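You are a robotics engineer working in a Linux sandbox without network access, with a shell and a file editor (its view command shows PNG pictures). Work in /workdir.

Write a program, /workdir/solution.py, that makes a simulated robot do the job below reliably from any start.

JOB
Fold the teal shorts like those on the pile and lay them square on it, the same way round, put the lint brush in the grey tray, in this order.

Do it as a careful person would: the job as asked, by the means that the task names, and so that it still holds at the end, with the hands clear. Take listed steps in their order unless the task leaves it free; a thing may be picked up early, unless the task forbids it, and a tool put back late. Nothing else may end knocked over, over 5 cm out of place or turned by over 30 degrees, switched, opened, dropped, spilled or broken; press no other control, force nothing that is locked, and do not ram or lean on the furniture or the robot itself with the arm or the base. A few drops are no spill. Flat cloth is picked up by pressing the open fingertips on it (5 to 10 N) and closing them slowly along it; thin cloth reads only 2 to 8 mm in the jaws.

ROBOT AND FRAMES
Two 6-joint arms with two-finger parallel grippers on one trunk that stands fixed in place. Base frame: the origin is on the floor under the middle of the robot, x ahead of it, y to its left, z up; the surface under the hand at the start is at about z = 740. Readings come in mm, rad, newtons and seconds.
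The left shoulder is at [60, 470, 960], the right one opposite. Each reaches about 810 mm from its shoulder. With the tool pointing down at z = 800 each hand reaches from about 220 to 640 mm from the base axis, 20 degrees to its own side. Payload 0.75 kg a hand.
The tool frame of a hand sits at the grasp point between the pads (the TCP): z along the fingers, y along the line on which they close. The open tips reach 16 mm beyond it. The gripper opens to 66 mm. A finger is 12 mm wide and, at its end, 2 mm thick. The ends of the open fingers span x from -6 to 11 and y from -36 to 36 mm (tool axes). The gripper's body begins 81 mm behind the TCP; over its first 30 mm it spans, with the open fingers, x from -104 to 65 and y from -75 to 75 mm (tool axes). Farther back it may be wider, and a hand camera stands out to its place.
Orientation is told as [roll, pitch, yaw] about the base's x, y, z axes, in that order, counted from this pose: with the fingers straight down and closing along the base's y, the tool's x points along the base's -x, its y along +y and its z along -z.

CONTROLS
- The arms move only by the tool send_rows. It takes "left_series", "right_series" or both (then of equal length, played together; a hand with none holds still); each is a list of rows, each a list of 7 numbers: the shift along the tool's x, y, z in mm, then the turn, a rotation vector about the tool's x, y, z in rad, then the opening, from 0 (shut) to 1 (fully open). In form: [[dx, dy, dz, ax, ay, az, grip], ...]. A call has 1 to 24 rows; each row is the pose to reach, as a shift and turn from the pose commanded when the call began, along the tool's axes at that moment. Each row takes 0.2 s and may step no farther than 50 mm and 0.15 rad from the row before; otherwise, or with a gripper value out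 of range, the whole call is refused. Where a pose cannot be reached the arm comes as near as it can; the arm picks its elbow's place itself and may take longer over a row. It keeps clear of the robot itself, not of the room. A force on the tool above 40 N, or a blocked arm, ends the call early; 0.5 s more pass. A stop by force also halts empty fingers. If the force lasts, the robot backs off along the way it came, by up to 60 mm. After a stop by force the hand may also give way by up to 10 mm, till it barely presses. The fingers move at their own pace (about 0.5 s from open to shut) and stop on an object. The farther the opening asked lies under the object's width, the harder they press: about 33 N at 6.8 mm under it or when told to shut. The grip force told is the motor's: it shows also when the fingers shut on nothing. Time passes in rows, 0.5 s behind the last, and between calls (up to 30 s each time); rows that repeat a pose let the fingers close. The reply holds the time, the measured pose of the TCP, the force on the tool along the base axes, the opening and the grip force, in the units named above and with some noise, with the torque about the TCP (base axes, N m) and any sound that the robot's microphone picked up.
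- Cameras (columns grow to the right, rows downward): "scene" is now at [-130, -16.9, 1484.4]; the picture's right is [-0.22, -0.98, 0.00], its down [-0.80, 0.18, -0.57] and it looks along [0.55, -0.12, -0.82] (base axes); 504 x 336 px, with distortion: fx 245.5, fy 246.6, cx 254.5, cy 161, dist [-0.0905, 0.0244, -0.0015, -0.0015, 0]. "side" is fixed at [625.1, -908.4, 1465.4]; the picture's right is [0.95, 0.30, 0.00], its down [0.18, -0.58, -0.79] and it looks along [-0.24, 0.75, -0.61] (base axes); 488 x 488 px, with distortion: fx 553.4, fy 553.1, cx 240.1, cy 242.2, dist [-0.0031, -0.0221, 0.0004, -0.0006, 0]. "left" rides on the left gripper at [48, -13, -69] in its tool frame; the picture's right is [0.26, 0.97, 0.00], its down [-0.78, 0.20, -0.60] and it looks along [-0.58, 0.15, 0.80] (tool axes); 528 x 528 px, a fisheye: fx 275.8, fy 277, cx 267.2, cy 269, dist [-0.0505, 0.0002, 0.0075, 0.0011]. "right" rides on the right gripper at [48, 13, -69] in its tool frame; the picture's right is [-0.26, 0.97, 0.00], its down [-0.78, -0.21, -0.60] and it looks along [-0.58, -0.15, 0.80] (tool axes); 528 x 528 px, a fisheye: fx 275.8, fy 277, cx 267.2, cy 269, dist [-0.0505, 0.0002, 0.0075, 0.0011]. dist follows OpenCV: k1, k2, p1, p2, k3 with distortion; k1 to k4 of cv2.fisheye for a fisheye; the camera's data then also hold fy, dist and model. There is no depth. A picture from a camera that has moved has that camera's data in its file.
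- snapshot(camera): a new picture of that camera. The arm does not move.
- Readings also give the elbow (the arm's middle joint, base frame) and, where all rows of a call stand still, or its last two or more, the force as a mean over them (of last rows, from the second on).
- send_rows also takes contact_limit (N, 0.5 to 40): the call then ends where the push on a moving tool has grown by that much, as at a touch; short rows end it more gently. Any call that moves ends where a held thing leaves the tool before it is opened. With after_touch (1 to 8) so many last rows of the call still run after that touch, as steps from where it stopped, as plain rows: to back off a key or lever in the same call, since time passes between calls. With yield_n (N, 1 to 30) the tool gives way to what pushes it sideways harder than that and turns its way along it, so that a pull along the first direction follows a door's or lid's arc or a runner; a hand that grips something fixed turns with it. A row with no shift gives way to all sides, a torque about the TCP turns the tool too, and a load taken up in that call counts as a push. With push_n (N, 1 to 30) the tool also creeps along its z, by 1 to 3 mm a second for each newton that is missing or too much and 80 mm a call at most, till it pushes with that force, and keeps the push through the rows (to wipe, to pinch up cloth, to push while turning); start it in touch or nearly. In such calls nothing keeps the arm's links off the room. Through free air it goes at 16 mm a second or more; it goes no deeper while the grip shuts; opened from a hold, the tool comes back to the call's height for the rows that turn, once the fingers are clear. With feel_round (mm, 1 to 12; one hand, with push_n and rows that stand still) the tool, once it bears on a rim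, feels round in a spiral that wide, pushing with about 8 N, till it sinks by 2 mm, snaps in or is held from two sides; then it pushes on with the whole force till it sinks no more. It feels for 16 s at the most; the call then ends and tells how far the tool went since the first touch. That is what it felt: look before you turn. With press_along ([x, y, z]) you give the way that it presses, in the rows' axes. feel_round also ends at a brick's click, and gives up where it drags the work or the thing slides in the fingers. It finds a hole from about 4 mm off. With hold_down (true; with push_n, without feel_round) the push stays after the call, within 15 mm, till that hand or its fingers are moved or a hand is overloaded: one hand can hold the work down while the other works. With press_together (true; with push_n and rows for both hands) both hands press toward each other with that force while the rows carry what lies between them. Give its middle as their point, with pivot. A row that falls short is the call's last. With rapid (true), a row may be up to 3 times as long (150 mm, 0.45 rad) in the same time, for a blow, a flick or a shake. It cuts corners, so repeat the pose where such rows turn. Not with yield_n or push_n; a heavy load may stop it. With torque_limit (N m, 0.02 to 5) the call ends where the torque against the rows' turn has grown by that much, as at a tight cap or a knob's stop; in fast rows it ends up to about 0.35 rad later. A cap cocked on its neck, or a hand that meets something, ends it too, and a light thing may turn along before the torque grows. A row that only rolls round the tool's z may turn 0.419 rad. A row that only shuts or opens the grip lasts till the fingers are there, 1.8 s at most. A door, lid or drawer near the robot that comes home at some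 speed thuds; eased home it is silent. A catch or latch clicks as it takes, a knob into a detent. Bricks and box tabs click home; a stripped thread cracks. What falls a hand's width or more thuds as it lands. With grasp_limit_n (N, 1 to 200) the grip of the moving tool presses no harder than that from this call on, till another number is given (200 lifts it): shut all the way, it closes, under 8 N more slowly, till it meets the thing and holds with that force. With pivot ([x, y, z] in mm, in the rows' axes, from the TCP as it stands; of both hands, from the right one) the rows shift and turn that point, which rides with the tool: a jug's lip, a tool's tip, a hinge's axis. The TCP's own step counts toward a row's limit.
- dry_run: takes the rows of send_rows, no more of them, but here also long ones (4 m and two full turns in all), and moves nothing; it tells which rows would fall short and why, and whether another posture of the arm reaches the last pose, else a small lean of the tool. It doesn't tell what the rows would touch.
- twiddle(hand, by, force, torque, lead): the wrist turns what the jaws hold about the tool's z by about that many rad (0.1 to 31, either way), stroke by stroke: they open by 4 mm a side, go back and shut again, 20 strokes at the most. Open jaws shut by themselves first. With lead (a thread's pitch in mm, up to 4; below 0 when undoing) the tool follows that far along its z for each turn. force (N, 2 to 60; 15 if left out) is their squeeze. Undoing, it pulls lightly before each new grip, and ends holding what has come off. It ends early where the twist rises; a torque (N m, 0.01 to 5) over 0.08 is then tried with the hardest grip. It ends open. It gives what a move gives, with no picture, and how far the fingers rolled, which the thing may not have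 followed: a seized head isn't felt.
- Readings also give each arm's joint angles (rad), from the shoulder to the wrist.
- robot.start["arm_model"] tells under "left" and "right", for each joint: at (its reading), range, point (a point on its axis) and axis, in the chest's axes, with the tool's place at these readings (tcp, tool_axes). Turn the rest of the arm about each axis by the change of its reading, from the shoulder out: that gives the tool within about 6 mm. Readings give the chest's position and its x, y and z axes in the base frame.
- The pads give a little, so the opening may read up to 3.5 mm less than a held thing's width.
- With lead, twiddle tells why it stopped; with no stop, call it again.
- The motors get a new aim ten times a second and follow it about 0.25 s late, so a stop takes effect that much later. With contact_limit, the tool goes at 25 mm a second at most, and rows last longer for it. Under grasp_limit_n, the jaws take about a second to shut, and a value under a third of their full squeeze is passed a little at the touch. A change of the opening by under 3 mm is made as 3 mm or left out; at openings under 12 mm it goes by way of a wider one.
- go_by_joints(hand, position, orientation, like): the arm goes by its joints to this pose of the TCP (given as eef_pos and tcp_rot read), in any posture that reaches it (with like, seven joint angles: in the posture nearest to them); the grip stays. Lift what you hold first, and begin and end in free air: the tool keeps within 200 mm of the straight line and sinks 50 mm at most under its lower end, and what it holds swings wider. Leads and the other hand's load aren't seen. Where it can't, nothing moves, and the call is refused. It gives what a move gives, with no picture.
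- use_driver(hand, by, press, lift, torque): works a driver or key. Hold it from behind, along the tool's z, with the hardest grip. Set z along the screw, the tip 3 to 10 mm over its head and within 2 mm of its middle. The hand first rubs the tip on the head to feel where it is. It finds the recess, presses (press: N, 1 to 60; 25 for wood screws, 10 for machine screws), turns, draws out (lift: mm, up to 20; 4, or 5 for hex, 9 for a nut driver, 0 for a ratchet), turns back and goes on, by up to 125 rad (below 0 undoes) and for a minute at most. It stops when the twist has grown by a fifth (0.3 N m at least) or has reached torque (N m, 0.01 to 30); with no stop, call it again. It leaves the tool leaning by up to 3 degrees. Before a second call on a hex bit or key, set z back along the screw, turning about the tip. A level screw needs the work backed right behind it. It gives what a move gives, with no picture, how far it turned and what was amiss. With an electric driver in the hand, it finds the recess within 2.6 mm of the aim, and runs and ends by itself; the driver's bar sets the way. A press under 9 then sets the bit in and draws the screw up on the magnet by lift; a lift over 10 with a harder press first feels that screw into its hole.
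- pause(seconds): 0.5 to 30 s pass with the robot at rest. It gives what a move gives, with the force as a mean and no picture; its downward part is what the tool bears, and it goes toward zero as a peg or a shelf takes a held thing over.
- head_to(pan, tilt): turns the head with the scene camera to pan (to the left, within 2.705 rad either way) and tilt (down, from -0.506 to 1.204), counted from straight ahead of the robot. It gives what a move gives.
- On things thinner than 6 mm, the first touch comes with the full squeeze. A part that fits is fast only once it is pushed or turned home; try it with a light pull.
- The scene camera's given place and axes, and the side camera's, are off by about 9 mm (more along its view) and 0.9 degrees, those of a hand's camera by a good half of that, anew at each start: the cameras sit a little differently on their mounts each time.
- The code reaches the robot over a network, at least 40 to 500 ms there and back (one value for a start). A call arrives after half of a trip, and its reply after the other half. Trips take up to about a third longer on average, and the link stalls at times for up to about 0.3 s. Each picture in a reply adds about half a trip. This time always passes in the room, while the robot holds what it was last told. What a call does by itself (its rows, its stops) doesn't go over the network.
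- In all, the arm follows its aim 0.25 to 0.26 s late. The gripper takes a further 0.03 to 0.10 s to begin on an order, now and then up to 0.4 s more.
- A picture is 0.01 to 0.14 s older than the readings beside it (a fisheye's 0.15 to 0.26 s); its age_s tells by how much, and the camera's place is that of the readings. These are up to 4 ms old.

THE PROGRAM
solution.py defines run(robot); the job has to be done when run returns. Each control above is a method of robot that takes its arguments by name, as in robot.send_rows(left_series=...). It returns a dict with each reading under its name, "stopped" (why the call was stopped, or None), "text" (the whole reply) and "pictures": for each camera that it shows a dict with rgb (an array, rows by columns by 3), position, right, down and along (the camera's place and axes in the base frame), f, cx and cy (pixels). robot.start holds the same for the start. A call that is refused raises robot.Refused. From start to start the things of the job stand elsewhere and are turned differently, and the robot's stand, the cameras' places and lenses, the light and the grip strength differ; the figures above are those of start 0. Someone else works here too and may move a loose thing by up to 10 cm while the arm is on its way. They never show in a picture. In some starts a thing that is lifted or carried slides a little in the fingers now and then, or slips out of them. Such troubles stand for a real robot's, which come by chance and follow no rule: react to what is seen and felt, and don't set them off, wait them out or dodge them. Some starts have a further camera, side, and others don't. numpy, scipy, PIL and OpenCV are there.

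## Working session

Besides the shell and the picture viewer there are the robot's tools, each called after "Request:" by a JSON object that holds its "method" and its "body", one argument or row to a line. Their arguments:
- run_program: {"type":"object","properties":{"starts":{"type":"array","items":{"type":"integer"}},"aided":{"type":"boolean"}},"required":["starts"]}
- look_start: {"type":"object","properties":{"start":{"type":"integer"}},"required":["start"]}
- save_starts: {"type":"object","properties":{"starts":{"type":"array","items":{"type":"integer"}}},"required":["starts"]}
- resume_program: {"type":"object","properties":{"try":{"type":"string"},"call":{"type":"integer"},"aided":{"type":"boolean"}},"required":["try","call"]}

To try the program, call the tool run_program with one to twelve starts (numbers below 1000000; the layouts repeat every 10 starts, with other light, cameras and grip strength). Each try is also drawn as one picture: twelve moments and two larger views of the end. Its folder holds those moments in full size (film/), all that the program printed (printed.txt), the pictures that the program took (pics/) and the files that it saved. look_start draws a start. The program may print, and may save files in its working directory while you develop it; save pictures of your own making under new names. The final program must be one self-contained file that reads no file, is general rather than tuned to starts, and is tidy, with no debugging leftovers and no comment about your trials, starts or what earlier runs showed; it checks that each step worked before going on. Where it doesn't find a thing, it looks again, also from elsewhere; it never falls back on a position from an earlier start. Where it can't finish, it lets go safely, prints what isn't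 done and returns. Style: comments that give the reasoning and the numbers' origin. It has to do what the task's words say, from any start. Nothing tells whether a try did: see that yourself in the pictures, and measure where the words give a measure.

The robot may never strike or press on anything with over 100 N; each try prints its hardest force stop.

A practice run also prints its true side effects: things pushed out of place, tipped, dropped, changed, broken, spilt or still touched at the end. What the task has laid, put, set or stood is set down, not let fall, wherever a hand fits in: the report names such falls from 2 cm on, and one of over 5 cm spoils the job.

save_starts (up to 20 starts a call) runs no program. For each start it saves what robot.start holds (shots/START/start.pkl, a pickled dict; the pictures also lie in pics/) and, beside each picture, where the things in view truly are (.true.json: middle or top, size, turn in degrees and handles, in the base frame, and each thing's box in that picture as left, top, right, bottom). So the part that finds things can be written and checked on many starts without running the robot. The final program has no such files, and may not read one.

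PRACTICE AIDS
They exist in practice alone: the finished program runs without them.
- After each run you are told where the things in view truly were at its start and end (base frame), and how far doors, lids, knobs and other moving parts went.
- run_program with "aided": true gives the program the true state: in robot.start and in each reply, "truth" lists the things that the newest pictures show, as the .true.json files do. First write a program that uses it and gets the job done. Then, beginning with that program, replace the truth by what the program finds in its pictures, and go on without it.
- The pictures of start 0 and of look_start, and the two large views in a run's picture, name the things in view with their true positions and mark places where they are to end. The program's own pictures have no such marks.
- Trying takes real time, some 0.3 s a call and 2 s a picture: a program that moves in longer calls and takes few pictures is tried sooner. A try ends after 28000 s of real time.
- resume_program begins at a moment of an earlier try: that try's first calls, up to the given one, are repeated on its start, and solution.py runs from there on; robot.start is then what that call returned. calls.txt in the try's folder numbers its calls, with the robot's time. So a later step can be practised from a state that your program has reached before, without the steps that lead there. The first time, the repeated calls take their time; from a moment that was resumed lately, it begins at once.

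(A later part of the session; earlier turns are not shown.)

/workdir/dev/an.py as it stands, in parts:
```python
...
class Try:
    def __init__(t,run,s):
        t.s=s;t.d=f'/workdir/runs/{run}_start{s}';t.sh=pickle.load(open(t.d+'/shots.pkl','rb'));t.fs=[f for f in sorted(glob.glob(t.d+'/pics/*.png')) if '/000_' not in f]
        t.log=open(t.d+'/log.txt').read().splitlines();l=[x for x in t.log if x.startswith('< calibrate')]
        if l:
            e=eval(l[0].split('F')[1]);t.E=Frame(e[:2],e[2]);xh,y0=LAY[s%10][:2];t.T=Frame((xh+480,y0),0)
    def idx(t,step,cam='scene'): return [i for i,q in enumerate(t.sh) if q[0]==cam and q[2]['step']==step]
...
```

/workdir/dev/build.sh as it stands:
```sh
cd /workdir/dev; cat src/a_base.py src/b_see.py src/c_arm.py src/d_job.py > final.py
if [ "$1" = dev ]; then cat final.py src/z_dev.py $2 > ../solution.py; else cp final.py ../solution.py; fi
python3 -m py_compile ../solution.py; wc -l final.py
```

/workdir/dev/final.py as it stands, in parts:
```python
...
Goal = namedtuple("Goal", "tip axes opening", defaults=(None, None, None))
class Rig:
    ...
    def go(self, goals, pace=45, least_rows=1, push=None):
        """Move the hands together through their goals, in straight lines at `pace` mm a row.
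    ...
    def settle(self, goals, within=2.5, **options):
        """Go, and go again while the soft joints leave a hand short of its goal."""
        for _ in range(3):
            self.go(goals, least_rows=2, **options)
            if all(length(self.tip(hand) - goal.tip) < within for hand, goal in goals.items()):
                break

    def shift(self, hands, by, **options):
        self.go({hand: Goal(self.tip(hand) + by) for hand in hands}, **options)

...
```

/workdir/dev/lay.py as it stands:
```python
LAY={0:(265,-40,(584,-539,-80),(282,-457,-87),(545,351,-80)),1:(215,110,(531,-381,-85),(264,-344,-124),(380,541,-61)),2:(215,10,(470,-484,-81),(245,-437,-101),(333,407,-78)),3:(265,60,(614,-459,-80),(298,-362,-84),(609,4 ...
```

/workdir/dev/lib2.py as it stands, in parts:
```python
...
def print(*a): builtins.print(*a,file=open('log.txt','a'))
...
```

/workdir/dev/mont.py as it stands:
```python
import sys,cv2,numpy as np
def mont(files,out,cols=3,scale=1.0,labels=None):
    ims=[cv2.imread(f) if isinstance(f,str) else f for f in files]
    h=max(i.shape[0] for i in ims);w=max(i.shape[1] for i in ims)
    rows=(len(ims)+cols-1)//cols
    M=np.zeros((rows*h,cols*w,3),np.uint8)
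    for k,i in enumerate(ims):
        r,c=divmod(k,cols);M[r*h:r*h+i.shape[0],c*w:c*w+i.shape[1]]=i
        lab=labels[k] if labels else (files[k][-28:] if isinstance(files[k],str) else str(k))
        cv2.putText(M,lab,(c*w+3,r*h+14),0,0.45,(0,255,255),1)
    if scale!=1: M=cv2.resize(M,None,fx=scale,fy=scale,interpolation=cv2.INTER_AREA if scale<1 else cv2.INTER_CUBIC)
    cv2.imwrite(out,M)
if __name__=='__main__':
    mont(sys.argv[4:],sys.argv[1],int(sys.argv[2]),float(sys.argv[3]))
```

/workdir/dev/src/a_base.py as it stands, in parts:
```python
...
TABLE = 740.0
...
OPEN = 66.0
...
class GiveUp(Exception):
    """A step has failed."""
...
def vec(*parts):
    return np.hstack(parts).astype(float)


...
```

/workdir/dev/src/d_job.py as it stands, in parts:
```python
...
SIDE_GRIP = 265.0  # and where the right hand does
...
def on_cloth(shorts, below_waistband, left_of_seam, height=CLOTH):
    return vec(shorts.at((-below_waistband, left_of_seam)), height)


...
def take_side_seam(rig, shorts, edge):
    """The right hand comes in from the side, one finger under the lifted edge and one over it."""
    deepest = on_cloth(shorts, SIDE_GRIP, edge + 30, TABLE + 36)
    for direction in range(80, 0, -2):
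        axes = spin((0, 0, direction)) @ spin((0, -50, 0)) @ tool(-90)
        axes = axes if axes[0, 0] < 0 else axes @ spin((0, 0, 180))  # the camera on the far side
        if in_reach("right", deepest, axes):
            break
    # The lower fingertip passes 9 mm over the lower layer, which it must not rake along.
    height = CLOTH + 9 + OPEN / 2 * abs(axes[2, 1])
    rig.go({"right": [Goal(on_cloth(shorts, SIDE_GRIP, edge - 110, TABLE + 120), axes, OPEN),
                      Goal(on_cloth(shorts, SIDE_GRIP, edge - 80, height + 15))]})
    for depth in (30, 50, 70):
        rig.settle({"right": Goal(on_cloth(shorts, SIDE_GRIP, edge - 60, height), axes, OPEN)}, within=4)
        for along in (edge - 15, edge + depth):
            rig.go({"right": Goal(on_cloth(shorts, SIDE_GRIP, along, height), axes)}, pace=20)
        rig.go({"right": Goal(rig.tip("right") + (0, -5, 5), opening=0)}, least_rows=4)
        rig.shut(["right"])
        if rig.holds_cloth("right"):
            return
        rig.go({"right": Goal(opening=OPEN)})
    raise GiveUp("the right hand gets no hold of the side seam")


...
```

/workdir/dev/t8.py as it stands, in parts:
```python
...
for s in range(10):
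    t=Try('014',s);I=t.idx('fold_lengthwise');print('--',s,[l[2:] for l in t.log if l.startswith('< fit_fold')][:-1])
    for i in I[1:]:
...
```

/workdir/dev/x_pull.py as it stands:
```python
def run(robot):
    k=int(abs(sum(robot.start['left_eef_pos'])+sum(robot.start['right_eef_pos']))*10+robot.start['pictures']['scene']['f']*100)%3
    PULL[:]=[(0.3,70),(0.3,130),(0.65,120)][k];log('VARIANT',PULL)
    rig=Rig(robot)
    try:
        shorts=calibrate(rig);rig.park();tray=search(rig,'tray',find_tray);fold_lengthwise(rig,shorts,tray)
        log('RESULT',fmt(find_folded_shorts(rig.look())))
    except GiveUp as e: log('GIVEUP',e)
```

Request:
{"method": "run_program", "body": {
  "starts": [50,60,70,80,90,100,52,62,72,82,49,59],
  "aided": true
}}

```text
start 50: the program ran to its end; ended at 95 s after 77 calls; force stops 0; side effects: none; picture: runs/018_start50/film.png
truly, at the start (base frame, mm): teal shorts middle [503.0, -40.0, 743.0], its own corners (two of the hem, then the upper outer ends) [[265.0, 277.0, 746.0], [265.0, -357.0, 746.0], [744.0, -239.0, 747.0], [744.0, 154.0, 751.0]], the middle of its top edge [745.0, -40.0, 742.0], 100% lying open; lint brush middle [282.0, -457.0, 751.0], turned -87.0 degrees; spare tray top [545.0, 351.0, 744.0], turned -80.0 degrees; grey tray middle [545.0, 351.0, 754.0], turned -80.0 degrees
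truly, at the end (base frame, mm): teal shorts middle [424.0, -99.0, 744.0], its own corners (two of the hem, then the upper outer ends) [[197.0, -250.0, 754.0], [198.0, -280.0, 723.0], [669.0, -159.0, 745.0], [658.0, -130.0, 755.0]], the middle of its top edge [659.0, 39.0, 746.0], 51% lying open; lint brush middle [282.0, -457.0, 751.0], turned -87.0 degrees; spare tray top [545.0, 353.0, 744.0], turned -81.0 degrees; flow valve middle [60.0, 740.0, 761.0], turned 0.0 degrees; valve block middle [60.0, 740.0, 747.0], turned 0.0 degrees; folded teal shorts middle [584.0, -539.0, 764.0], turned -80.0 degrees; folded teal shorts middle [577.0, -535.0, 748.0], turned -83.0 degrees; flow valve middle [10.0, 740.0, 761.0], turned 0.0 degrees; grey tray middle [545.0, 353.0, 754.0], turned -81.0 degrees

start 60: the program ran to its end; ended at 96 s after 76 calls; force stops 0; side effects: none; picture: runs/018_start60/film.png
truly, at the start (base frame, mm): teal shorts middle [503.0, -40.0, 743.0], its own corners (two of the hem, then the upper outer ends) [[265.0, 277.0, 746.0], [265.0, -357.0, 746.0], [744.0, -239.0, 747.0], [744.0, 154.0, 751.0]], the middle of its top edge [745.0, -40.0, 742.0], 100% lying open; lint brush middle [282.0, -457.0, 751.0], turned -87.0 degrees; spare tray top [545.0, 351.0, 744.0], turned -80.0 degrees; grey tray middle [545.0, 351.0, 754.0], turned -80.0 degrees
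truly, at the end (base frame, mm): teal shorts middle [436.0, -105.0, 745.0], its own corners (two of the hem, then the upper outer ends) [[199.0, -271.0, 747.0], [200.0, -283.0, 735.0], [680.0, -170.0, 745.0], [672.0, -147.0, 755.0]], the middle of its top edge [675.0, 28.0, 747.0], 53% lying open; lint brush middle [282.0, -457.0, 751.0], turned -87.0 degrees; spare tray top [545.0, 351.0, 744.0], turned -80.0 degrees; flow valve middle [60.0, 740.0, 761.0], turned 0.0 degrees; valve block middle [60.0, 740.0, 747.0], turned 0.0 degrees; folded teal shorts middle [584.0, -539.0, 764.0], turned -80.0 degrees; folded teal shorts middle [577.0, -535.0, 748.0], turned -83.0 degrees; flow valve middle [10.0, 740.0, 761.0], turned 0.0 degrees

start 70: the program ran to its end; ended at 100 s after 67 calls; force stops 0; side effects: none; picture: runs/018_start70/film.png
truly, at the start (base frame, mm): teal shorts middle [503.0, -40.0, 743.0], its own corners (two of the hem, then the upper outer ends) [[265.0, 277.0, 746.0], [265.0, -357.0, 746.0], [744.0, -239.0, 747.0], [744.0, 154.0, 751.0]], the middle of its top edge [745.0, -40.0, 742.0], 100% lying open; lint brush middle [282.0, -457.0, 751.0], turned -87.0 degrees; spare tray top [545.0, 351.0, 744.0], turned -80.0 degrees; grey tray middle [545.0, 351.0, 754.0], turned -80.0 degrees
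truly, at the end (base frame, mm): teal shorts middle [427.0, -81.0, 745.0], its own corners (two of the hem, then the upper outer ends) [[191.0, -234.0, 730.0], [198.0, -231.0, 705.0], [663.0, -153.0, 743.0], [659.0, -153.0, 756.0]], the middle of its top edge [676.0, 35.0, 758.0], 50% lying open; lint brush middle [282.0, -457.0, 751.0], turned -87.0 degrees; spare tray top [545.0, 351.0, 744.0], turned -80.0 degrees; flow valve middle [60.0, 740.0, 761.0], turned 0.0 degrees; valve block middle [60.0, 740.0, 747.0], turned 0.0 degrees; folded teal shorts middle [584.0, -539.0, 764.0], turned -80.0 degrees; folded teal shorts middle [577.0, -535.0, 748.0], turned -83.0 degrees; flow valve middle [10.0, 740.0, 761.0], turned 0.0 degrees; blue cartridge middle [70.0, 890.0, 781.0], turned 0.0 degrees

start 80: the program ran to its end; ended at 96 s after 66 calls; force stops 0; side effects: spare pair is still touched; picture: runs/018_start80/film.png
truly, at the start (base frame, mm): teal shorts middle [503.0, -40.0, 743.0], its own corners (two of the hem, then the upper outer ends) [[265.0, 277.0, 746.0], [265.0, -357.0, 746.0], [745.0, -238.0, 747.0], [744.0, 155.0, 751.0]], the middle of its top edge [745.0, -40.0, 742.0], 100% lying open; lint brush middle [282.0, -456.0, 751.0], turned -87.0 degrees; spare tray top [545.0, 351.0, 744.0], turned -80.0 degrees; grey tray middle [545.0, 351.0, 754.0], turned -80.0 degrees
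truly, at the end (base frame, mm): teal shorts middle [446.0, -5.0, 748.0], its own corners (two of the hem, then the upper outer ends) [[231.0, 5.0, 835.0], [195.0, -249.0, 728.0], [677.0, -168.0, 745.0], [678.0, 64.0, 754.0]], the middle of its top edge [688.0, 31.0, 742.0], 71% lying open; lint brush middle [282.0, -456.0, 751.0], turned -87.0 degrees; spare tray top [545.0, 354.0, 744.0], turned -81.0 degrees; grey tray middle [545.0, 354.0, 754.0], turned -81.0 degrees

start 90: the program ran to its end; ended at 82 s after 64 calls; force stops 0; side effects: none; picture: runs/018_start90/film.png
truly, at the start (base frame, mm): teal shorts middle [503.0, -40.0, 743.0], its own corners (two of the hem, then the upper outer ends) [[265.0, 277.0, 746.0], [265.0, -357.0, 746.0], [744.0, -239.0, 747.0], [744.0, 154.0, 751.0]], the middle of its top edge [745.0, -40.0, 742.0], 100% lying open; lint brush middle [282.0, -457.0, 751.0], turned -87.0 degrees; spare tray top [545.0, 351.0, 744.0], turned -80.0 degrees; grey tray middle [545.0, 351.0, 754.0], turned -80.0 degrees
truly, at the end (base frame, mm): teal shorts middle [427.0, -80.0, 745.0], its own corners (two of the hem, then the upper outer ends) [[198.0, -241.0, 744.0], [194.0, -242.0, 713.0], [665.0, -149.0, 744.0], [665.0, -134.0, 756.0]], the middle of its top edge [670.0, 48.0, 751.0], 50% lying open; lint brush middle [282.0, -457.0, 751.0], turned -87.0 degrees; spare tray top [545.0, 351.0, 744.0], turned -80.0 degrees; folded teal shorts middle [584.0, -539.0, 764.0], turned -80.0 degrees; folded teal shorts middle [577.0, -535.0, 748.0], turned -83.0 degrees; red cartridge middle [120.0, 890.0, 781.0], turned 0.0 degrees; blue cartridge middle [70.0, 890.0, 781.0], turned 0.0 degrees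; grey tray middle [545.0, 351.0, 754.0], turned -80.0 degrees

start 100: the program ran to its end; ended at 79 s after 68 calls; force stops 0; side effects: none; picture: runs/018_start100/film.png
truly, at the start (base frame, mm): teal shorts middle [503.0, -40.0, 743.0], its own corners (two of the hem, then the upper outer ends) [[265.0, 277.0, 746.0], [265.0, -357.0, 746.0], [745.0, -238.0, 747.0], [744.0, 155.0, 751.0]], the middle of its top edge [745.0, -40.0, 742.0], 100% lying open; lint brush middle [282.0, -456.0, 751.0], turned -87.0 degrees; spare tray top [545.0, 351.0, 744.0], turned -80.0 degrees
truly, at the end (base frame, mm): teal shorts middle [442.0, -104.0, 745.0], its own corners (two of the hem, then the upper outer ends) [[219.0, -285.0, 751.0], [196.0, -269.0, 736.0], [679.0, -173.0, 744.0], [683.0, -152.0, 755.0]], the middle of its top edge [684.0, 25.0, 747.0], 51% lying open; lint brush middle [282.0, -456.0, 751.0], turned -87.0 degrees; spare tray top [544.0, 358.0, 744.0], turned -83.0 degrees; valve block middle [60.0, 740.0, 747.0], turned 0.0 degrees; folded teal shorts middle [584.0, -539.0, 764.0], turned -80.0 degrees; folded teal shorts middle [578.0, -534.0, 748.0], turned -83.0 degrees; grey tray middle [544.0, 358.0, 754.0], turned -83.0 degrees

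start 52: the program ran to its end; ended at 120 s after 81 calls; force stops 0; side effects: none; picture: runs/018_start52/film.png
truly, at the start (base frame, mm): teal shorts middle [453.0, 10.0, 743.0], its own corners (two of the hem, then the upper outer ends) [[215.0, 327.0, 746.0], [215.0, -307.0, 746.0], [694.0, -189.0, 747.0], [694.0, 204.0, 751.0]], the middle of its top edge [695.0, 10.0, 742.0], 100% lying open; lint brush middle [245.0, -437.0, 751.0], turned -101.0 degrees; spare tray top [333.0, 407.0, 744.0], turned -78.0 degrees; folded teal shorts middle [469.0, -484.0, 764.0], turned -81.0 degrees; folded teal shorts middle [462.0, -480.0, 748.0], turned -84.0 degrees; grey tray middle [333.0, 407.0, 754.0], turned -78.0 degrees
truly, at the end (base frame, mm): teal shorts middle [450.0, -100.0, 745.0], its own corners (two of the hem, then the upper outer ends) [[224.0, -272.0, 751.0], [212.0, -263.0, 742.0], [684.0, -164.0, 743.0], [682.0, -163.0, 756.0]], the middle of its top edge [694.0, 25.0, 758.0], 51% lying open; lint brush middle [245.0, -437.0, 751.0], turned -101.0 degrees; spare tray top [333.0, 407.0, 744.0], turned -78.0 degrees; grey tray middle [333.0, 407.0, 754.0], turned -78.0 degrees; folded teal shorts middle [469.0, -484.0, 764.0], turned -81.0 degrees; folded teal shorts middle [462.0, -480.0, 748.0], turned -84.0 degrees; flow valve middle [60.0, 790.0, 761.0], turned 0.0 degrees; flow valve middle [10.0, 790.0, 761.0], turned 0.0 degrees; valve block middle [10.0, 790.0, 747.0], turned 0.0 degrees

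start 62: the program ran to its end; ended at 91 s after 74 calls; force stops 0; side effects: none; picture: runs/018_start62/film.png
truly, at the start (base frame, mm): teal shorts middle [453.0, 10.0, 743.0], its own corners (two of the hem, then the upper outer ends) [[215.0, 327.0, 746.0], [215.0, -307.0, 746.0], [694.0, -189.0, 747.0], [694.0, 204.0, 751.0]], the middle of its top edge [695.0, 10.0, 742.0], 100% lying open; lint brush middle [245.0, -437.0, 751.0], turned -101.0 degrees; spare tray top [333.0, 407.0, 744.0], turned -78.0 degrees; grey tray middle [333.0, 407.0, 754.0], turned -78.0 degrees
truly, at the end (base frame, mm): teal shorts middle [436.0, -88.0, 746.0], its own corners (two of the hem, then the upper outer ends) [[219.0, -266.0, 749.0], [200.0, -261.0, 742.0], [675.0, -145.0, 744.0], [676.0, -132.0, 755.0]], the middle of its top edge [673.0, 50.0, 754.0], 50% lying open; lint brush middle [245.0, -437.0, 751.0], turned -101.0 degrees; spare tray top [333.0, 407.0, 744.0], turned -78.0 degrees; grey tray middle [333.0, 407.0, 754.0], turned -78.0 degrees; folded teal shorts middle [469.0, -484.0, 764.0], turned -81.0 degrees; folded teal shorts middle [462.0, -480.0, 748.0], turned -84.0 degrees

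start 72: the program ran to its end; ended at 122 s after 81 calls; force stops 0; side effects: none; picture: runs/018_start72/film.png
truly, at the start (base frame, mm): teal shorts middle [453.0, 10.0, 743.0], its own corners (two of the hem, then the upper outer ends) [[215.0, 327.0, 746.0], [215.0, -307.0, 746.0], [694.0, -189.0, 747.0], [694.0, 204.0, 751.0]], the middle of its top edge [695.0, 10.0, 742.0], 100% lying open; lint brush middle [245.0, -437.0, 751.0], turned -101.0 degrees; spare tray top [333.0, 407.0, 744.0], turned -78.0 degrees; grey tray middle [333.0, 407.0, 754.0], turned -78.0 degrees
truly, at the end (base frame, mm): teal shorts middle [437.0, -97.0, 745.0], its own corners (two of the hem, then the upper outer ends) [[203.0, -263.0, 757.0], [201.0, -257.0, 741.0], [677.0, -154.0, 742.0], [669.0, -166.0, 750.0]], the middle of its top edge [682.0, 24.0, 763.0], 52% lying open; lint brush middle [245.0, -437.0, 751.0], turned -101.0 degrees; spare tray top [333.0, 407.0, 744.0], turned -78.0 degrees; grey tray middle [333.0, 407.0, 754.0], turned -78.0 degrees; folded teal shorts middle [469.0, -484.0, 764.0], turned -81.0 degrees; folded teal shorts middle [462.0, -480.0, 748.0], turned -84.0 degrees; flow valve middle [60.0, 790.0, 761.0], turned 0.0 degrees; valve block middle [10.0, 790.0, 747.0], turned 0.0 degrees

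start 82: the program ran to its end; ended at 104 s after 74 calls; force stops 0; side effects: none; picture: runs/018_start82/film.png
truly, at the start (base frame, mm): teal shorts middle [453.0, 10.0, 743.0], its own corners (two of the hem, then the upper outer ends) [[215.0, 327.0, 746.0], [215.0, -307.0, 746.0], [694.0, -189.0, 747.0], [694.0, 204.0, 751.0]], the middle of its top edge [695.0, 10.0, 742.0], 100% lying open; lint brush middle [245.0, -437.0, 751.0], turned -101.0 degrees; spare tray top [333.0, 407.0, 744.0], turned -78.0 degrees; grey tray middle [333.0, 407.0, 754.0], turned -78.0 degrees; folded teal shorts middle [469.0, -484.0, 764.0], turned -81.0 degrees; folded teal shorts middle [462.0, -480.0, 748.0], turned -84.0 degrees
truly, at the end (base frame, mm): teal shorts middle [439.0, -96.0, 745.0], its own corners (two of the hem, then the upper outer ends) [[221.0, -275.0, 749.0], [206.0, -268.0, 742.0], [680.0, -147.0, 743.0], [677.0, -144.0, 755.0]], the middle of its top edge [676.0, 43.0, 758.0], 50% lying open; lint brush middle [245.0, -437.0, 751.0], turned -101.0 degrees; spare tray top [333.0, 407.0, 744.0], turned -78.0 degrees; grey tray middle [333.0, 407.0, 754.0], turned -78.0 degrees; folded teal shorts middle [469.0, -484.0, 764.0], turned -81.0 degrees; folded teal shorts middle [462.0, -480.0, 748.0], turned -84.0 degrees

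start 49: the program ran to its end; ended at 79 s after 64 calls; force stops 0; side effects: none; picture: runs/018_start49/film.png
truly, at the start (base frame, mm): teal shorts middle [453.0, 10.0, 743.0], its own corners (two of the hem, then the upper outer ends) [[215.0, 327.0, 746.0], [215.0, -307.0, 746.0], [694.0, -189.0, 747.0], [694.0, 204.0, 751.0]], the middle of its top edge [695.0, 10.0, 742.0], 100% lying open; lint brush middle [284.0, -496.0, 751.0], turned -77.0 degrees; spare tray top [377.0, 450.0, 744.0], turned -90.0 degrees; grey tray middle [377.0, 450.0, 754.0], turned -90.0 degrees
truly, at the end (base frame, mm): teal shorts middle [427.0, -104.0, 746.0], its own corners (two of the hem, then the upper outer ends) [[204.0, -283.0, 750.0], [203.0, -290.0, 742.0], [671.0, -149.0, 743.0], [665.0, -144.0, 755.0]], the middle of its top edge [660.0, 41.0, 757.0], 50% lying open; lint brush middle [284.0, -496.0, 751.0], turned -77.0 degrees; spare tray top [377.0, 450.0, 744.0], turned -90.0 degrees; grey tray middle [377.0, 450.0, 754.0], turned -90.0 degrees; folded teal shorts middle [572.0, -498.0, 764.0], turned -78.0 degrees; flow valve middle [60.0, 790.0, 761.0], turned 0.0 degrees; folded teal shorts middle [565.0, -494.0, 748.0], turned -80.0 degrees; flow valve middle [10.0, 790.0, 761.0], turned 0.0 degrees; valve block middle [10.0, 790.0, 747.0], turned 0.0 degrees

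start 59: the program ran to its end; ended at 97 s after 64 calls; force stops 0; side effects: none; picture: runs/018_start59/film.png
truly, at the start (base frame, mm): teal shorts middle [453.0, 10.0, 743.0], its own corners (two of the hem, then the upper outer ends) [[215.0, 327.0, 746.0], [215.0, -307.0, 746.0], [694.0, -189.0, 747.0], [694.0, 204.0, 751.0]], the middle of its top edge [695.0, 10.0, 742.0], 100% lying open; lint brush middle [284.0, -496.0, 751.0], turned -77.0 degrees; spare tray top [377.0, 450.0, 744.0], turned -90.0 degrees; folded teal shorts middle [572.0, -498.0, 764.0], turned -78.0 degrees; folded teal shorts middle [565.0, -494.0, 748.0], turned -80.0 degrees
truly, at the end (base frame, mm): teal shorts middle [429.0, -105.0, 745.0], its own corners (two of the hem, then the upper outer ends) [[219.0, -289.0, 760.0], [205.0, -294.0, 742.0], [672.0, -150.0, 744.0], [669.0, -140.0, 756.0]], the middle of its top edge [659.0, 45.0, 753.0], 50% lying open; lint brush middle [284.0, -496.0, 751.0], turned -77.0 degrees; spare tray top [377.0, 450.0, 744.0], turned -90.0 degrees; grey tray middle [377.0, 450.0, 754.0], turned -90.0 degrees; folded teal shorts middle [572.0, -498.0, 764.0], turned -78.0 degrees; flow valve middle [60.0, 790.0, 761.0], turned 0.0 degrees; folded teal shorts middle [565.0, -494.0, 748.0], turned -80.0 degrees; flow valve middle [10.0, 790.0, 761.0], turned 0.0 degrees; valve block middle [10.0, 790.0, 747.0], turned 0.0 degrees
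```

```bash
cd /workdir; for s in 50 60 70 80 90 100 52 62 72 82 49 59; do d=runs/018_start$s; echo $s $(grep -E '^VAR|^< (calibrate|fit_part|pinch|drag|fit_fold)|^> pull|^RES|^GIVE|^!' $d/log.txt | sed 's/< fit_part //; s/< calibrate //; s/< fit_fold//; s/> pull_within_reach .*/PULL/; s/VARIANT//' | tr '\n' ' '); done; sed -n '/> take_side_seam/,$p' runs/018_start80/log.txt | cut -c1-150
```

```text
50 [0.65, 120] F(744,-40,0.1) < pinch True F(732,-12,2.5) PULL F(689,35,-4.4) F(688,37,-3.9) [ 6.7 -12.6] [ 9.3 -21.2] [ 9.4 -23. ] F(667,41,1.0) [ 4.8 -4.1] RESULT (F(667,41,1.0),[ 4.8 -4.1])
60 [0.65, 120] F(747,-39,0.1) < pinch True F(741,-26,1.2) PULL F(696,32,-3.2) F(695,33,-2.9) [ 9.8 -0. ] [ 7.2 -11.9] [ 1.7 -11.9] F(688,30,-0.7) [ 1.2 -3. ] RESULT (F(688,30,-0.7),[ 1.2 -3. ])
70 [0.3, 130] F(748,-42,-0.1) < pinch True F(737,-19,2.0) PULL F(684,46,-4.7) F(683,46,-4.7) [-14.8 -10.1] [-14.3 -17.7] F(688,42,-4.4) [-10.8 -12.4] RESULT (F(688,42,-4.4),[-10.8 -12.4])
80 [0.65, 120] F(742,-36,0.3) < pinch True F(732,-15,2.5) PULL F(687,36,-4.0) F(685,37,-3.5) ! take_side_seam GiveUp('the right hand gets no hold of the side seam') ! fold_lengthwise GiveUp('the right hand gets no hold of the side seam') GIVEUP the right hand gets no hold of the side seam
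90 [0.3, 130] F(749,-38,0.3) < pinch True F(738,-16,2.5) PULL F(680,52,-3.2) F(679,53,-2.8) [-5. -5.7] [ -5.6 -14.8] F(682,60,-0.9) [-10.9 -11.6] RESULT (F(682,60,-0.9),[-10.9 -11.6])
100 [0.3, 70] F(745,-41,-0.0) < pinch True F(738,-26,1.3) PULL F(691,29,-3.4) F(690,31,-2.8) [-4.8 -3.5] [ -5.4 -15.7] F(695,36,-0.8) [-8.7 -9.3] RESULT (F(695,36,-0.8),[-8.7 -9.3])
52 [0.65, 120] F(703,13,0.2) < drag None F(752,-20,-0.7) F(748,-20,1.3) < pinch True F(740,-4,1.3) PULL F(700,44,-1.8) F(699,45,-1.5) [-15.9 -15.1] [-16.5 -16.3] F(709,38,-1.2) [-9.4 -7.4] RESULT (F(709,38,-1.2),[-9.4 -7.4])
62 [0.3, 130] F(701,8,0.2) < drag None F(751,-24,-0.5) F(746,-21,1.5) < pinch True F(741,-8,1.4) PULL F(684,58,-0.3) F(682,60,0.3) [-11.9 -9.1] [-12.2 -21.8] F(688,62,2.0) [-12.9 -13.2] RESULT (F(688,62,2.0),[-12.9 -13.2])
72 [0.65, 120] F(701,8,0.1) < drag None F(744,-23,-0.7) F(741,-25,0.9) < pinch True F(730,-2,1.9) PULL F(689,47,-1.8) F(688,49,-1.4) [-21.5 -15.2] [-22.1 -22.2] F(696,28,-2.8) [-0.7 -7.9] RESULT (F(696,28,-2.8),[-0.7 -7.9])
82 [0.3, 130] F(702,12,0.3) < drag None F(750,-20,-0.7) F(745,-18,1.5) < pinch True F(742,-8,0.9) PULL F(687,59,0.7) F(685,61,1.2) [-18. -10.2] [-17. -21.3] F(690,58,2.2) [-12.5 -12.9] RESULT (F(690,58,2.2),[-12.5 -12.9])
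49 [0.3, 70] F(691,7,-0.2) < pinch True F(678,24,1.3) PULL F(660,49,2.0) F(659,50,2.3) [-15.2 -4.3] [-15. -14.7] F(663,53,3.3) [-16.4 -10.1] RESULT (F(663,53,3.3),[-16.4 -10.1])
59 [0.3, 70] F(692,14,0.1) < pinch True F(678,33,1.9) PULL F(662,56,3.0) F(661,58,3.3) [-7.7 -3.4] [-10.3 -11.7] F(665,63,4.6) [-16.8 -11. ] RESULT (F(665,63,4.6),[-16.8 -11. ])
> take_side_seam  F(685,37,-3.5) -42.9
      [68.9] r 14  [406.5 -68.3 785.5] e [-6.9  0.6 -6.3] F [-4.1 -3.7  3.1] w 66.0 0.0 
      [70.0] r 2  [416.4 -50.3 775.8] e [ 1.8 -1.4 -0.9] F [-5.  -3.9  3.8] w 66.0 0.1 
      [71.5] r 3  [416.4  -3.2 775.8] e [-1.   0.8 -1. ] F [-5.4 -4.2  3.8] w 66.0 0.1 
      [72.9] r 3  [421.6  41.4 776.4] e [ 1.5  0.5 -0.4] F [-5.5 -4.7  3.7] w 66.0 0.1 
      [74.5] r 4  [422.5  38.1 774.1] e [ 0.9  1.7 -7.3] F [ 4.8  3.4 -2.4] w 0.0 20.6 
      [75.5] r 1  [422.4  38.  774. ] e [-0.1 -0.1 -0.1] F [ 4.7  4.1 -2.4] w 0.0 20.8 
      [76.8] r 1  [421.8  37.1 773.4] e [-0.6 -0.9 -0.5] F [ 2.8  2.8 -2.8] w 65.8 0.1 
      [78.0] r 2  [417.3 -51.9 771. ] e [ 2.7 -3.  -5.7] F [ 6.7  5.3 -7.2] w 65.8 0.1 
      [79.2] r 2  [412.1 -47.2 778.3] e [-2.5  1.8  1.6] F [ 7.4  4.4 -7. ] w 65.8 0.0 
      [80.6] r 3  [415.5  -3.6 789. ] e [-1.9  0.4 12.2] F [-5.5 -4.8  3.9] w 65.8 0.2 
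      [82.2] r 4  [423.5  59.7 776.5] e [ 2.1 -1.1 -0.3] F [-5.6 -5.8  3.9] w 65.8 0.1 
      [83.8] r 4  [421.9  56.  771.5] e [ -1.6   1.3 -10. ] F [ 5.9  6.1 -3.5] w 0.0 20.5 
      [84.7] r 1  [421.8  55.8 771.5] e [-0.1 -0.2  0. ] F [ 5.1  4.6 -4.9] w 0.0 20.5 
      [86.1] r 1  [421.4  55.5 771.2] e [-0.4 -0.3 -0.2] F [ 2.8  2.6 -2.8] w 65.8 0.1 
      [87.6] r 3  [417.  -49.1 772.9] e [ 2.4 -0.2 -3.8] F [ 7.8  5.4 -6.7] w 66.0 0.0 
      [88.8] r 2  [414.4 -49.2 778.1] e [-0.3 -0.3  1.3] F [ 6.2  3.8 -5.7] w 66.0 0.1 
      [90.1] r 3  [416.   -4.7 791. ] e [-1.4 -0.6 14.3] F [-4.3 -5.   3.7] w 66.0 0.0 
      [91.9] r 5  [423.4  82.2 776.3] e [ 0.8  1.4 -0.5] F [-5.3 -6.1  4.2] w 66.0 0.0 
      [93.7] r 4  [423.8  76.8 770.3] e [  0.4  -0.4 -11. ] F [ 4.9  5.5 -3.7] w 0.0 20.7 
      [94.7] r 1  [423.7  76.7 770.3] e [-0.1 -0.1 -0. ] F [ 4.4  4.3 -2.6] w 0.0 20.1 
      [96.1] r 1  [423.4  76.7 770.7] e [-0.2  0.   0.4] F [ 2.3  2.7 -4. ] w 65.8 0.1 
! take_side_seam GiveUp('the right hand gets no hold of the side seam')
! fold_lengthwise GiveUp('the right hand gets no hold of the side seam')
GIVEUP the right hand gets no hold of the side seam
```

```bash
cd /workdir/dev; grep '#' ../runs/018_start80/log.txt | cut -c1-110; for s in 50 60 70 90 100; do sed -n '/< pull_within/,/< take_side/p' ../runs/018_start$s/log.txt | grep -E '#|\] l|r 4 .* w [0-9]\.' | cut -c1-110; done; python3 - <<'E'
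from an import *
ims=[];lab=[]
for s in (80,50,60,90,100,62):
    t=Try('018',s);i=t.idx('fold_lengthwise')[0]
    im=np.array(Image.open(t.fs[i]).convert('RGB'))[60:300,100:400];ims.append(cv2.resize(im[...,::-1],None,fx=1.5,fy=1.5));lab.append(str(s))
mont(ims,'/tmp/a.png',3,1,lab)
E
```

```text
   #0 SH [[265,277,746],[265,-357,746],[745,-238,747],[744,155,751]] n[745,-40,742] top758 B(282,-456,751,-87,
   #12 SH [[265,277,746],[265,-357,746],[745,-238,747],[744,155,751]] n[745,-40,742] top758 B(282,-456,751,-87
   #13 SH [[266,273,774],[269,-355,745],[736,-227,745],[734,165,750]] n[735,-28,742] top778 B(282,-456,751,-87
   #14 SH [[336,381,878],[200,-250,739],[674,-170,745],[708,218,750]] n[694,25,742] top882 B(282,-456,751,-87,
   #15 SH [[230,8,835],[199,-249,738],[675,-169,745],[684,74,754]] n[692,30,742] top843 B(282,-456,751,-87,t0)
      [66.8] l 19  [244.7   8.  833.8] e [ 9.7  7.7 -6.2] F [-2.6  6.9  1.4] w 2.9 29.7 
   #15 SH [[236,18,822],[197,-245,736],[675,-164,745],[681,72,754]] n[691,35,742] top848 B(282,-457,751,-87,t0
      [75.5] r 4  [423.7  39.3 773. ] e [ 0.4  1.4 -7.3] F [ 4.1  5.  -1.2] w 2.3 30.2 
      [57.7] l 20  [250.5  -5.3 831.4] e [ 8.1  8.  -8.6] F [-1.9  6.9  1.1] w 1.9 33.4 
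   #15 SH [[235,-3,826],[210,-261,742],[681,-172,745],[694,86,755]] n[697,27,742] top835 B(282,-457,751,-87,t0
      [66.9] r 4  [430.2  28.6 771.9] e [ 0.1  1.  -8.8] F [ 4.7  5.3 -4.4] w 0.0 24.5 
      [75.3] r 4  [430.9  48.6 771.6] e [ 0.2 -0.  -8.9] F [ 4.4  4.2 -0.8] w 1.9 33.0 
      [68.8] l 19  [236.6  18.2 834.4] e [ 6.6  4.9 -5.6] F [-1.1  6.7  2.2] w 2.6 31.1 
   #15 SH [[224,23,828],[194,-230,717],[664,-153,745],[682,52,754]] n[684,42,742] top847 B(282,-457,751,-87,t0
      [78.9] r 4  [419.2  50.6 770.1] e [ -0.8   0.7 -10. ] F [5.3 5.7 0.5] w 2.3 30.6 
      [56.6] l 19  [237.8  13.  835.3] e [10.7  5.4 -4.7] F [-1.6  6.8  2.4] w 2.5 32.6 
   #15 SH [[223,16,831],[195,-237,720],[665,-149,745],[682,69,753]] n[680,46,742] top845 B(282,-457,751,-87,t0
      [65.3] r 4  [413.5  48.5 770.6] e [ -0.8  -0.4 -10.4] F [4.9 5.3 0.5] w 2.3 32.8 
      [54.0] l 18  [243.5  -5.2 835.3] e [ 5.5  9.3 -4.7] F [-2.4  7.4  1. ] w 1.9 25.6 
   #15 SH [[225,-1,838],[209,-263,742],[678,-174,745],[697,41,753]] n[696,22,742] top841 B(282,-456,751,-87,t0
      [63.5] r 4  [428.6  28.1 773.6] e [ 1.9  2.2 -6.8] F [ 0.9  1.6 -0.3] w 2.2 26.2 
```

View /tmp/a.png

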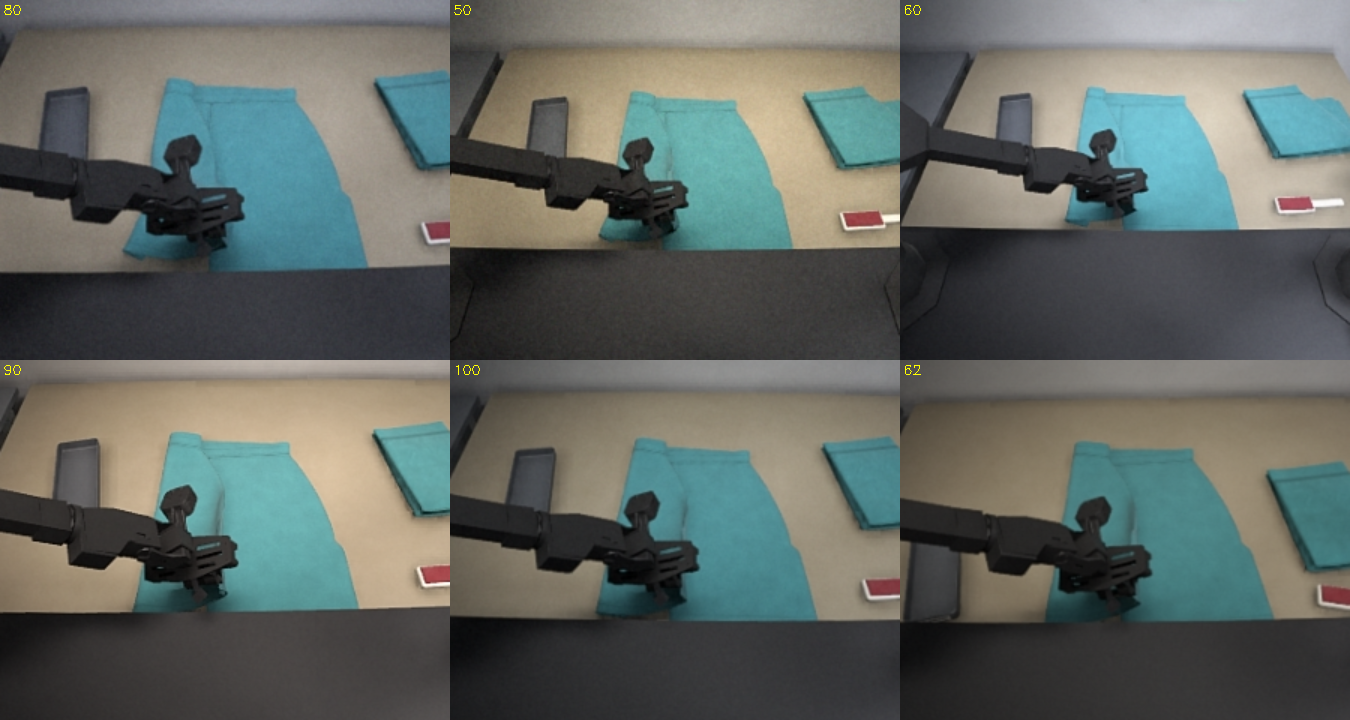

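```bash
cd /workdir/runs/018_start80; ls film pics | tr '\n' ' '; python3 - <<'E'
import cv2,glob,numpy as np
fs=sorted(glob.glob('film/*'))[7:12]
ims=[cv2.imread(f) for f in fs];print(ims[0].shape)
cv2.imwrite('/tmp/a.png',np.vstack([np.hstack(ims[:2]),np.hstack(ims[2:4])]))
E
```

```text
film: 00_0s.png 01_6s.png 02_16s.png 03_28s.png 04_40s.png 05_47s.png 06_53s.png 07_60s.png 08_65s.png 09_77s.png 10_88s.png 11_96s.png  pics: 000_left.json 000_left.png 000_right.json 000_right.png 000_scene.json 000_scene.png 000_side.json 000_side.png 003_scene.json 003_scene.png 004_scene.json 004_scene.png 007_left.json 007_left.png 010_right.json 010_right.png 013_left.json 013_left.png 016_right.json 016_right.png 019_left.json 019_left.png 022_right.json 022_right.png 026_left.json 026_left.png 028_right.json 028_right.png 032_left.json 032_left.png 034_right.json 034_right.png 037_scene.json 037_scene.png 048_scene.json 048_scene.png 051_scene.json 051_scene.png 054_scene.json 054_scene.png (400, 640, 3)
```

View /tmp/a.png

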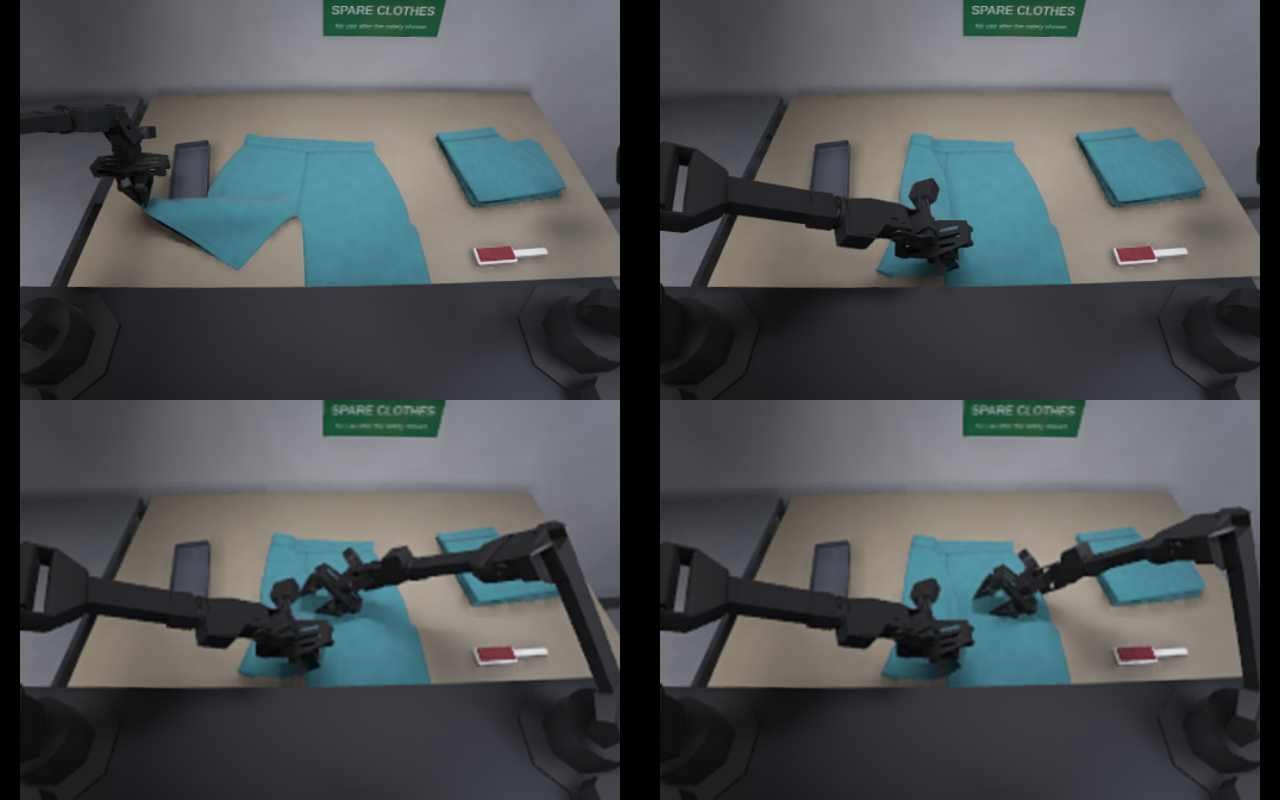

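```bash
cd /workdir/dev; python3 - <<'E'
def sub(f,a,b):
    s=open(f).read();assert s.count(a)==1,(f,a,s.count(a));open(f,'w').write(s.replace(a,b))
A,B,D,Z='src/a_base.py','src/b_see.py','src/d_job.py','src/z_dev.py'
sub(D,'''    rig.go({"right": [Goal(on_cloth(shorts, SIDE_GRIP, edge - 110, TABLE + 120), axes, OPEN),
                      Goal(on_cloth(shorts, SIDE_GRIP, edge - 80, height + 15))]})
    for depth in (30, 50, 70):
        rig.settle({"right": Goal(on_cloth(shorts, SIDE_GRIP, edge - 60, height), axes, OPEN)}, within=4)
        for along in (edge - 15, edge + depth):
            rig.go({"right": Goal(on_cloth(shorts, SIDE_GRIP, along, height), axes)}, pace=20)
''','''
    def beyond_edge(depth, higher=0):
        return Goal(on_cloth(shorts, SIDE_GRIP, edge + depth, height + higher), axes, OPEN)

    for depth in (30, 45, 60):
        rig.go({"right": [beyond_edge(-110, 80), beyond_edge(-80, 15)]})
        rig.settle({"right": beyond_edge(-60)}, within=4)
        for along in (-15, depth):
            rig.go({"right": beyond_edge(along)}, pace=20)
''')
sub(D,'''        rig.go({"right": Goal(opening=OPEN)})
    raise GiveUp("the right hand gets no hold of the side seam")''','''        # The edge may have sagged onto the lower layer: back out, and lift it higher.
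        rig.go({"right": [Goal(opening=OPEN), beyond_edge(-60, 5)]}, pace=20)
        rig.shift(["left"], vec(0, -15, 30), pace=15)
    raise GiveUp("the right hand gets no hold of the side seam")''')
s=open('x_pull.py').read().replace("PULL[:]=[(0.3,70),(0.3,130),(0.65,120)][k]","PULL[:]=(0.7,120)");open('x_pull.py','w').write(s)
E
sh build.sh dev x_pull.py
```

```text
1138 final.py
```

Request:
{"method": "run_program", "body": {
  "starts": [80,60,50],
  "aided": true
}}

```text
start 80: the program ran to its end; ended at 95 s after 67 calls; force stops 0; side effects: none; picture: runs/019_start80/film.png
truly, at the start (base frame, mm): teal shorts middle [503.0, -40.0, 743.0], its own corners (two of the hem, then the upper outer ends) [[265.0, 277.0, 746.0], [265.0, -357.0, 746.0], [745.0, -238.0, 747.0], [744.0, 155.0, 751.0]], the middle of its top edge [745.0, -40.0, 742.0], 100% lying open; lint brush middle [282.0, -456.0, 751.0], turned -87.0 degrees; spare tray top [545.0, 351.0, 744.0], turned -80.0 degrees; grey tray middle [545.0, 351.0, 754.0], turned -80.0 degrees
truly, at the end (base frame, mm): teal shorts middle [423.0, -102.0, 744.0], its own corners (two of the hem, then the upper outer ends) [[183.0, -254.0, 730.0], [198.0, -284.0, 723.0], [670.0, -165.0, 745.0], [655.0, -139.0, 754.0]], the middle of its top edge [660.0, 33.0, 747.0], 52% lying open; lint brush middle [282.0, -456.0, 751.0], turned -87.0 degrees; spare tray top [545.0, 353.0, 744.0], turned -81.0 degrees; valve block middle [60.0, 740.0, 747.0], turned 0.0 degrees; folded teal shorts middle [584.0, -539.0, 764.0], turned -80.0 degrees; folded teal shorts middle [578.0, -534.0, 748.0], turned -83.0 degrees; red cartridge middle [120.0, 890.0, 781.0], turned 0.0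 degrees; blue cartridge middle [70.0, 890.0, 781.0], turned 0.0 degrees; grey tray middle [545.0, 353.0, 754.0], turned -81.0 degrees

start 60: the program ran to its end; ended at 86 s after 68 calls; force stops 0; side effects: none; picture: runs/019_start60/film.png
truly, at the start (base frame, mm): teal shorts middle [503.0, -40.0, 743.0], its own corners (two of the hem, then the upper outer ends) [[265.0, 277.0, 746.0], [265.0, -357.0, 746.0], [744.0, -239.0, 747.0], [744.0, 154.0, 751.0]], the middle of its top edge [745.0, -40.0, 742.0], 100% lying open; lint brush middle [282.0, -457.0, 751.0], turned -87.0 degrees; spare tray top [545.0, 351.0, 744.0], turned -80.0 degrees; grey tray middle [545.0, 351.0, 754.0], turned -80.0 degrees
truly, at the end (base frame, mm): teal shorts middle [436.0, -108.0, 745.0], its own corners (two of the hem, then the upper outer ends) [[209.0, -266.0, 764.0], [201.0, -289.0, 738.0], [679.0, -167.0, 745.0], [675.0, -141.0, 755.0]], the middle of its top edge [670.0, 31.0, 745.0], 52% lying open; lint brush middle [282.0, -457.0, 751.0], turned -87.0 degrees; spare tray top [545.0, 351.0, 744.0], turned -80.0 degrees; flow valve middle [60.0, 740.0, 761.0], turned 0.0 degrees; valve block middle [60.0, 740.0, 747.0], turned 0.0 degrees; folded teal shorts middle [584.0, -539.0, 764.0], turned -80.0 degrees; folded teal shorts middle [577.0, -535.0, 748.0], turned -83.0 degrees; flow valve middle [10.0, 740.0, 761.0], turned 0.0 degrees; grey tray middle [545.0, 351.0, 754.0], turned -80.0 degrees

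start 50: the program ran to its end; ended at 96 s after 76 calls; force stops 0; side effects: none; picture: runs/019_start50/film.png
truly, at the start (base frame, mm): teal shorts middle [503.0, -40.0, 743.0], its own corners (two of the hem, then the upper outer ends) [[265.0, 277.0, 746.0], [265.0, -357.0, 746.0], [744.0, -239.0, 747.0], [744.0, 154.0, 751.0]], the middle of its top edge [745.0, -40.0, 742.0], 100% lying open; lint brush middle [282.0, -457.0, 751.0], turned -87.0 degrees; spare tray top [545.0, 351.0, 744.0], turned -80.0 degrees; grey tray middle [545.0, 351.0, 754.0], turned -80.0 degrees
truly, at the end (base frame, mm): teal shorts middle [438.0, -98.0, 745.0], its own corners (two of the hem, then the upper outer ends) [[214.0, -258.0, 757.0], [191.0, -247.0, 723.0], [672.0, -171.0, 743.0], [673.0, -162.0, 756.0]], the middle of its top edge [685.0, 23.0, 754.0], 51% lying open; lint brush middle [282.0, -457.0, 751.0], turned -87.0 degrees; spare tray top [545.0, 351.0, 744.0], turned -80.0 degrees; flow valve middle [60.0, 740.0, 761.0], turned 0.0 degrees; valve block middle [60.0, 740.0, 747.0], turned 0.0 degrees; folded teal shorts middle [584.0, -539.0, 764.0], turned -80.0 degrees; folded teal shorts middle [577.0, -535.0, 748.0], turned -83.0 degrees; flow valve middle [10.0, 740.0, 761.0], turned 0.0 degrees; grey tray middle [545.0, 351.0, 754.0], turned -80.0 degrees
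```

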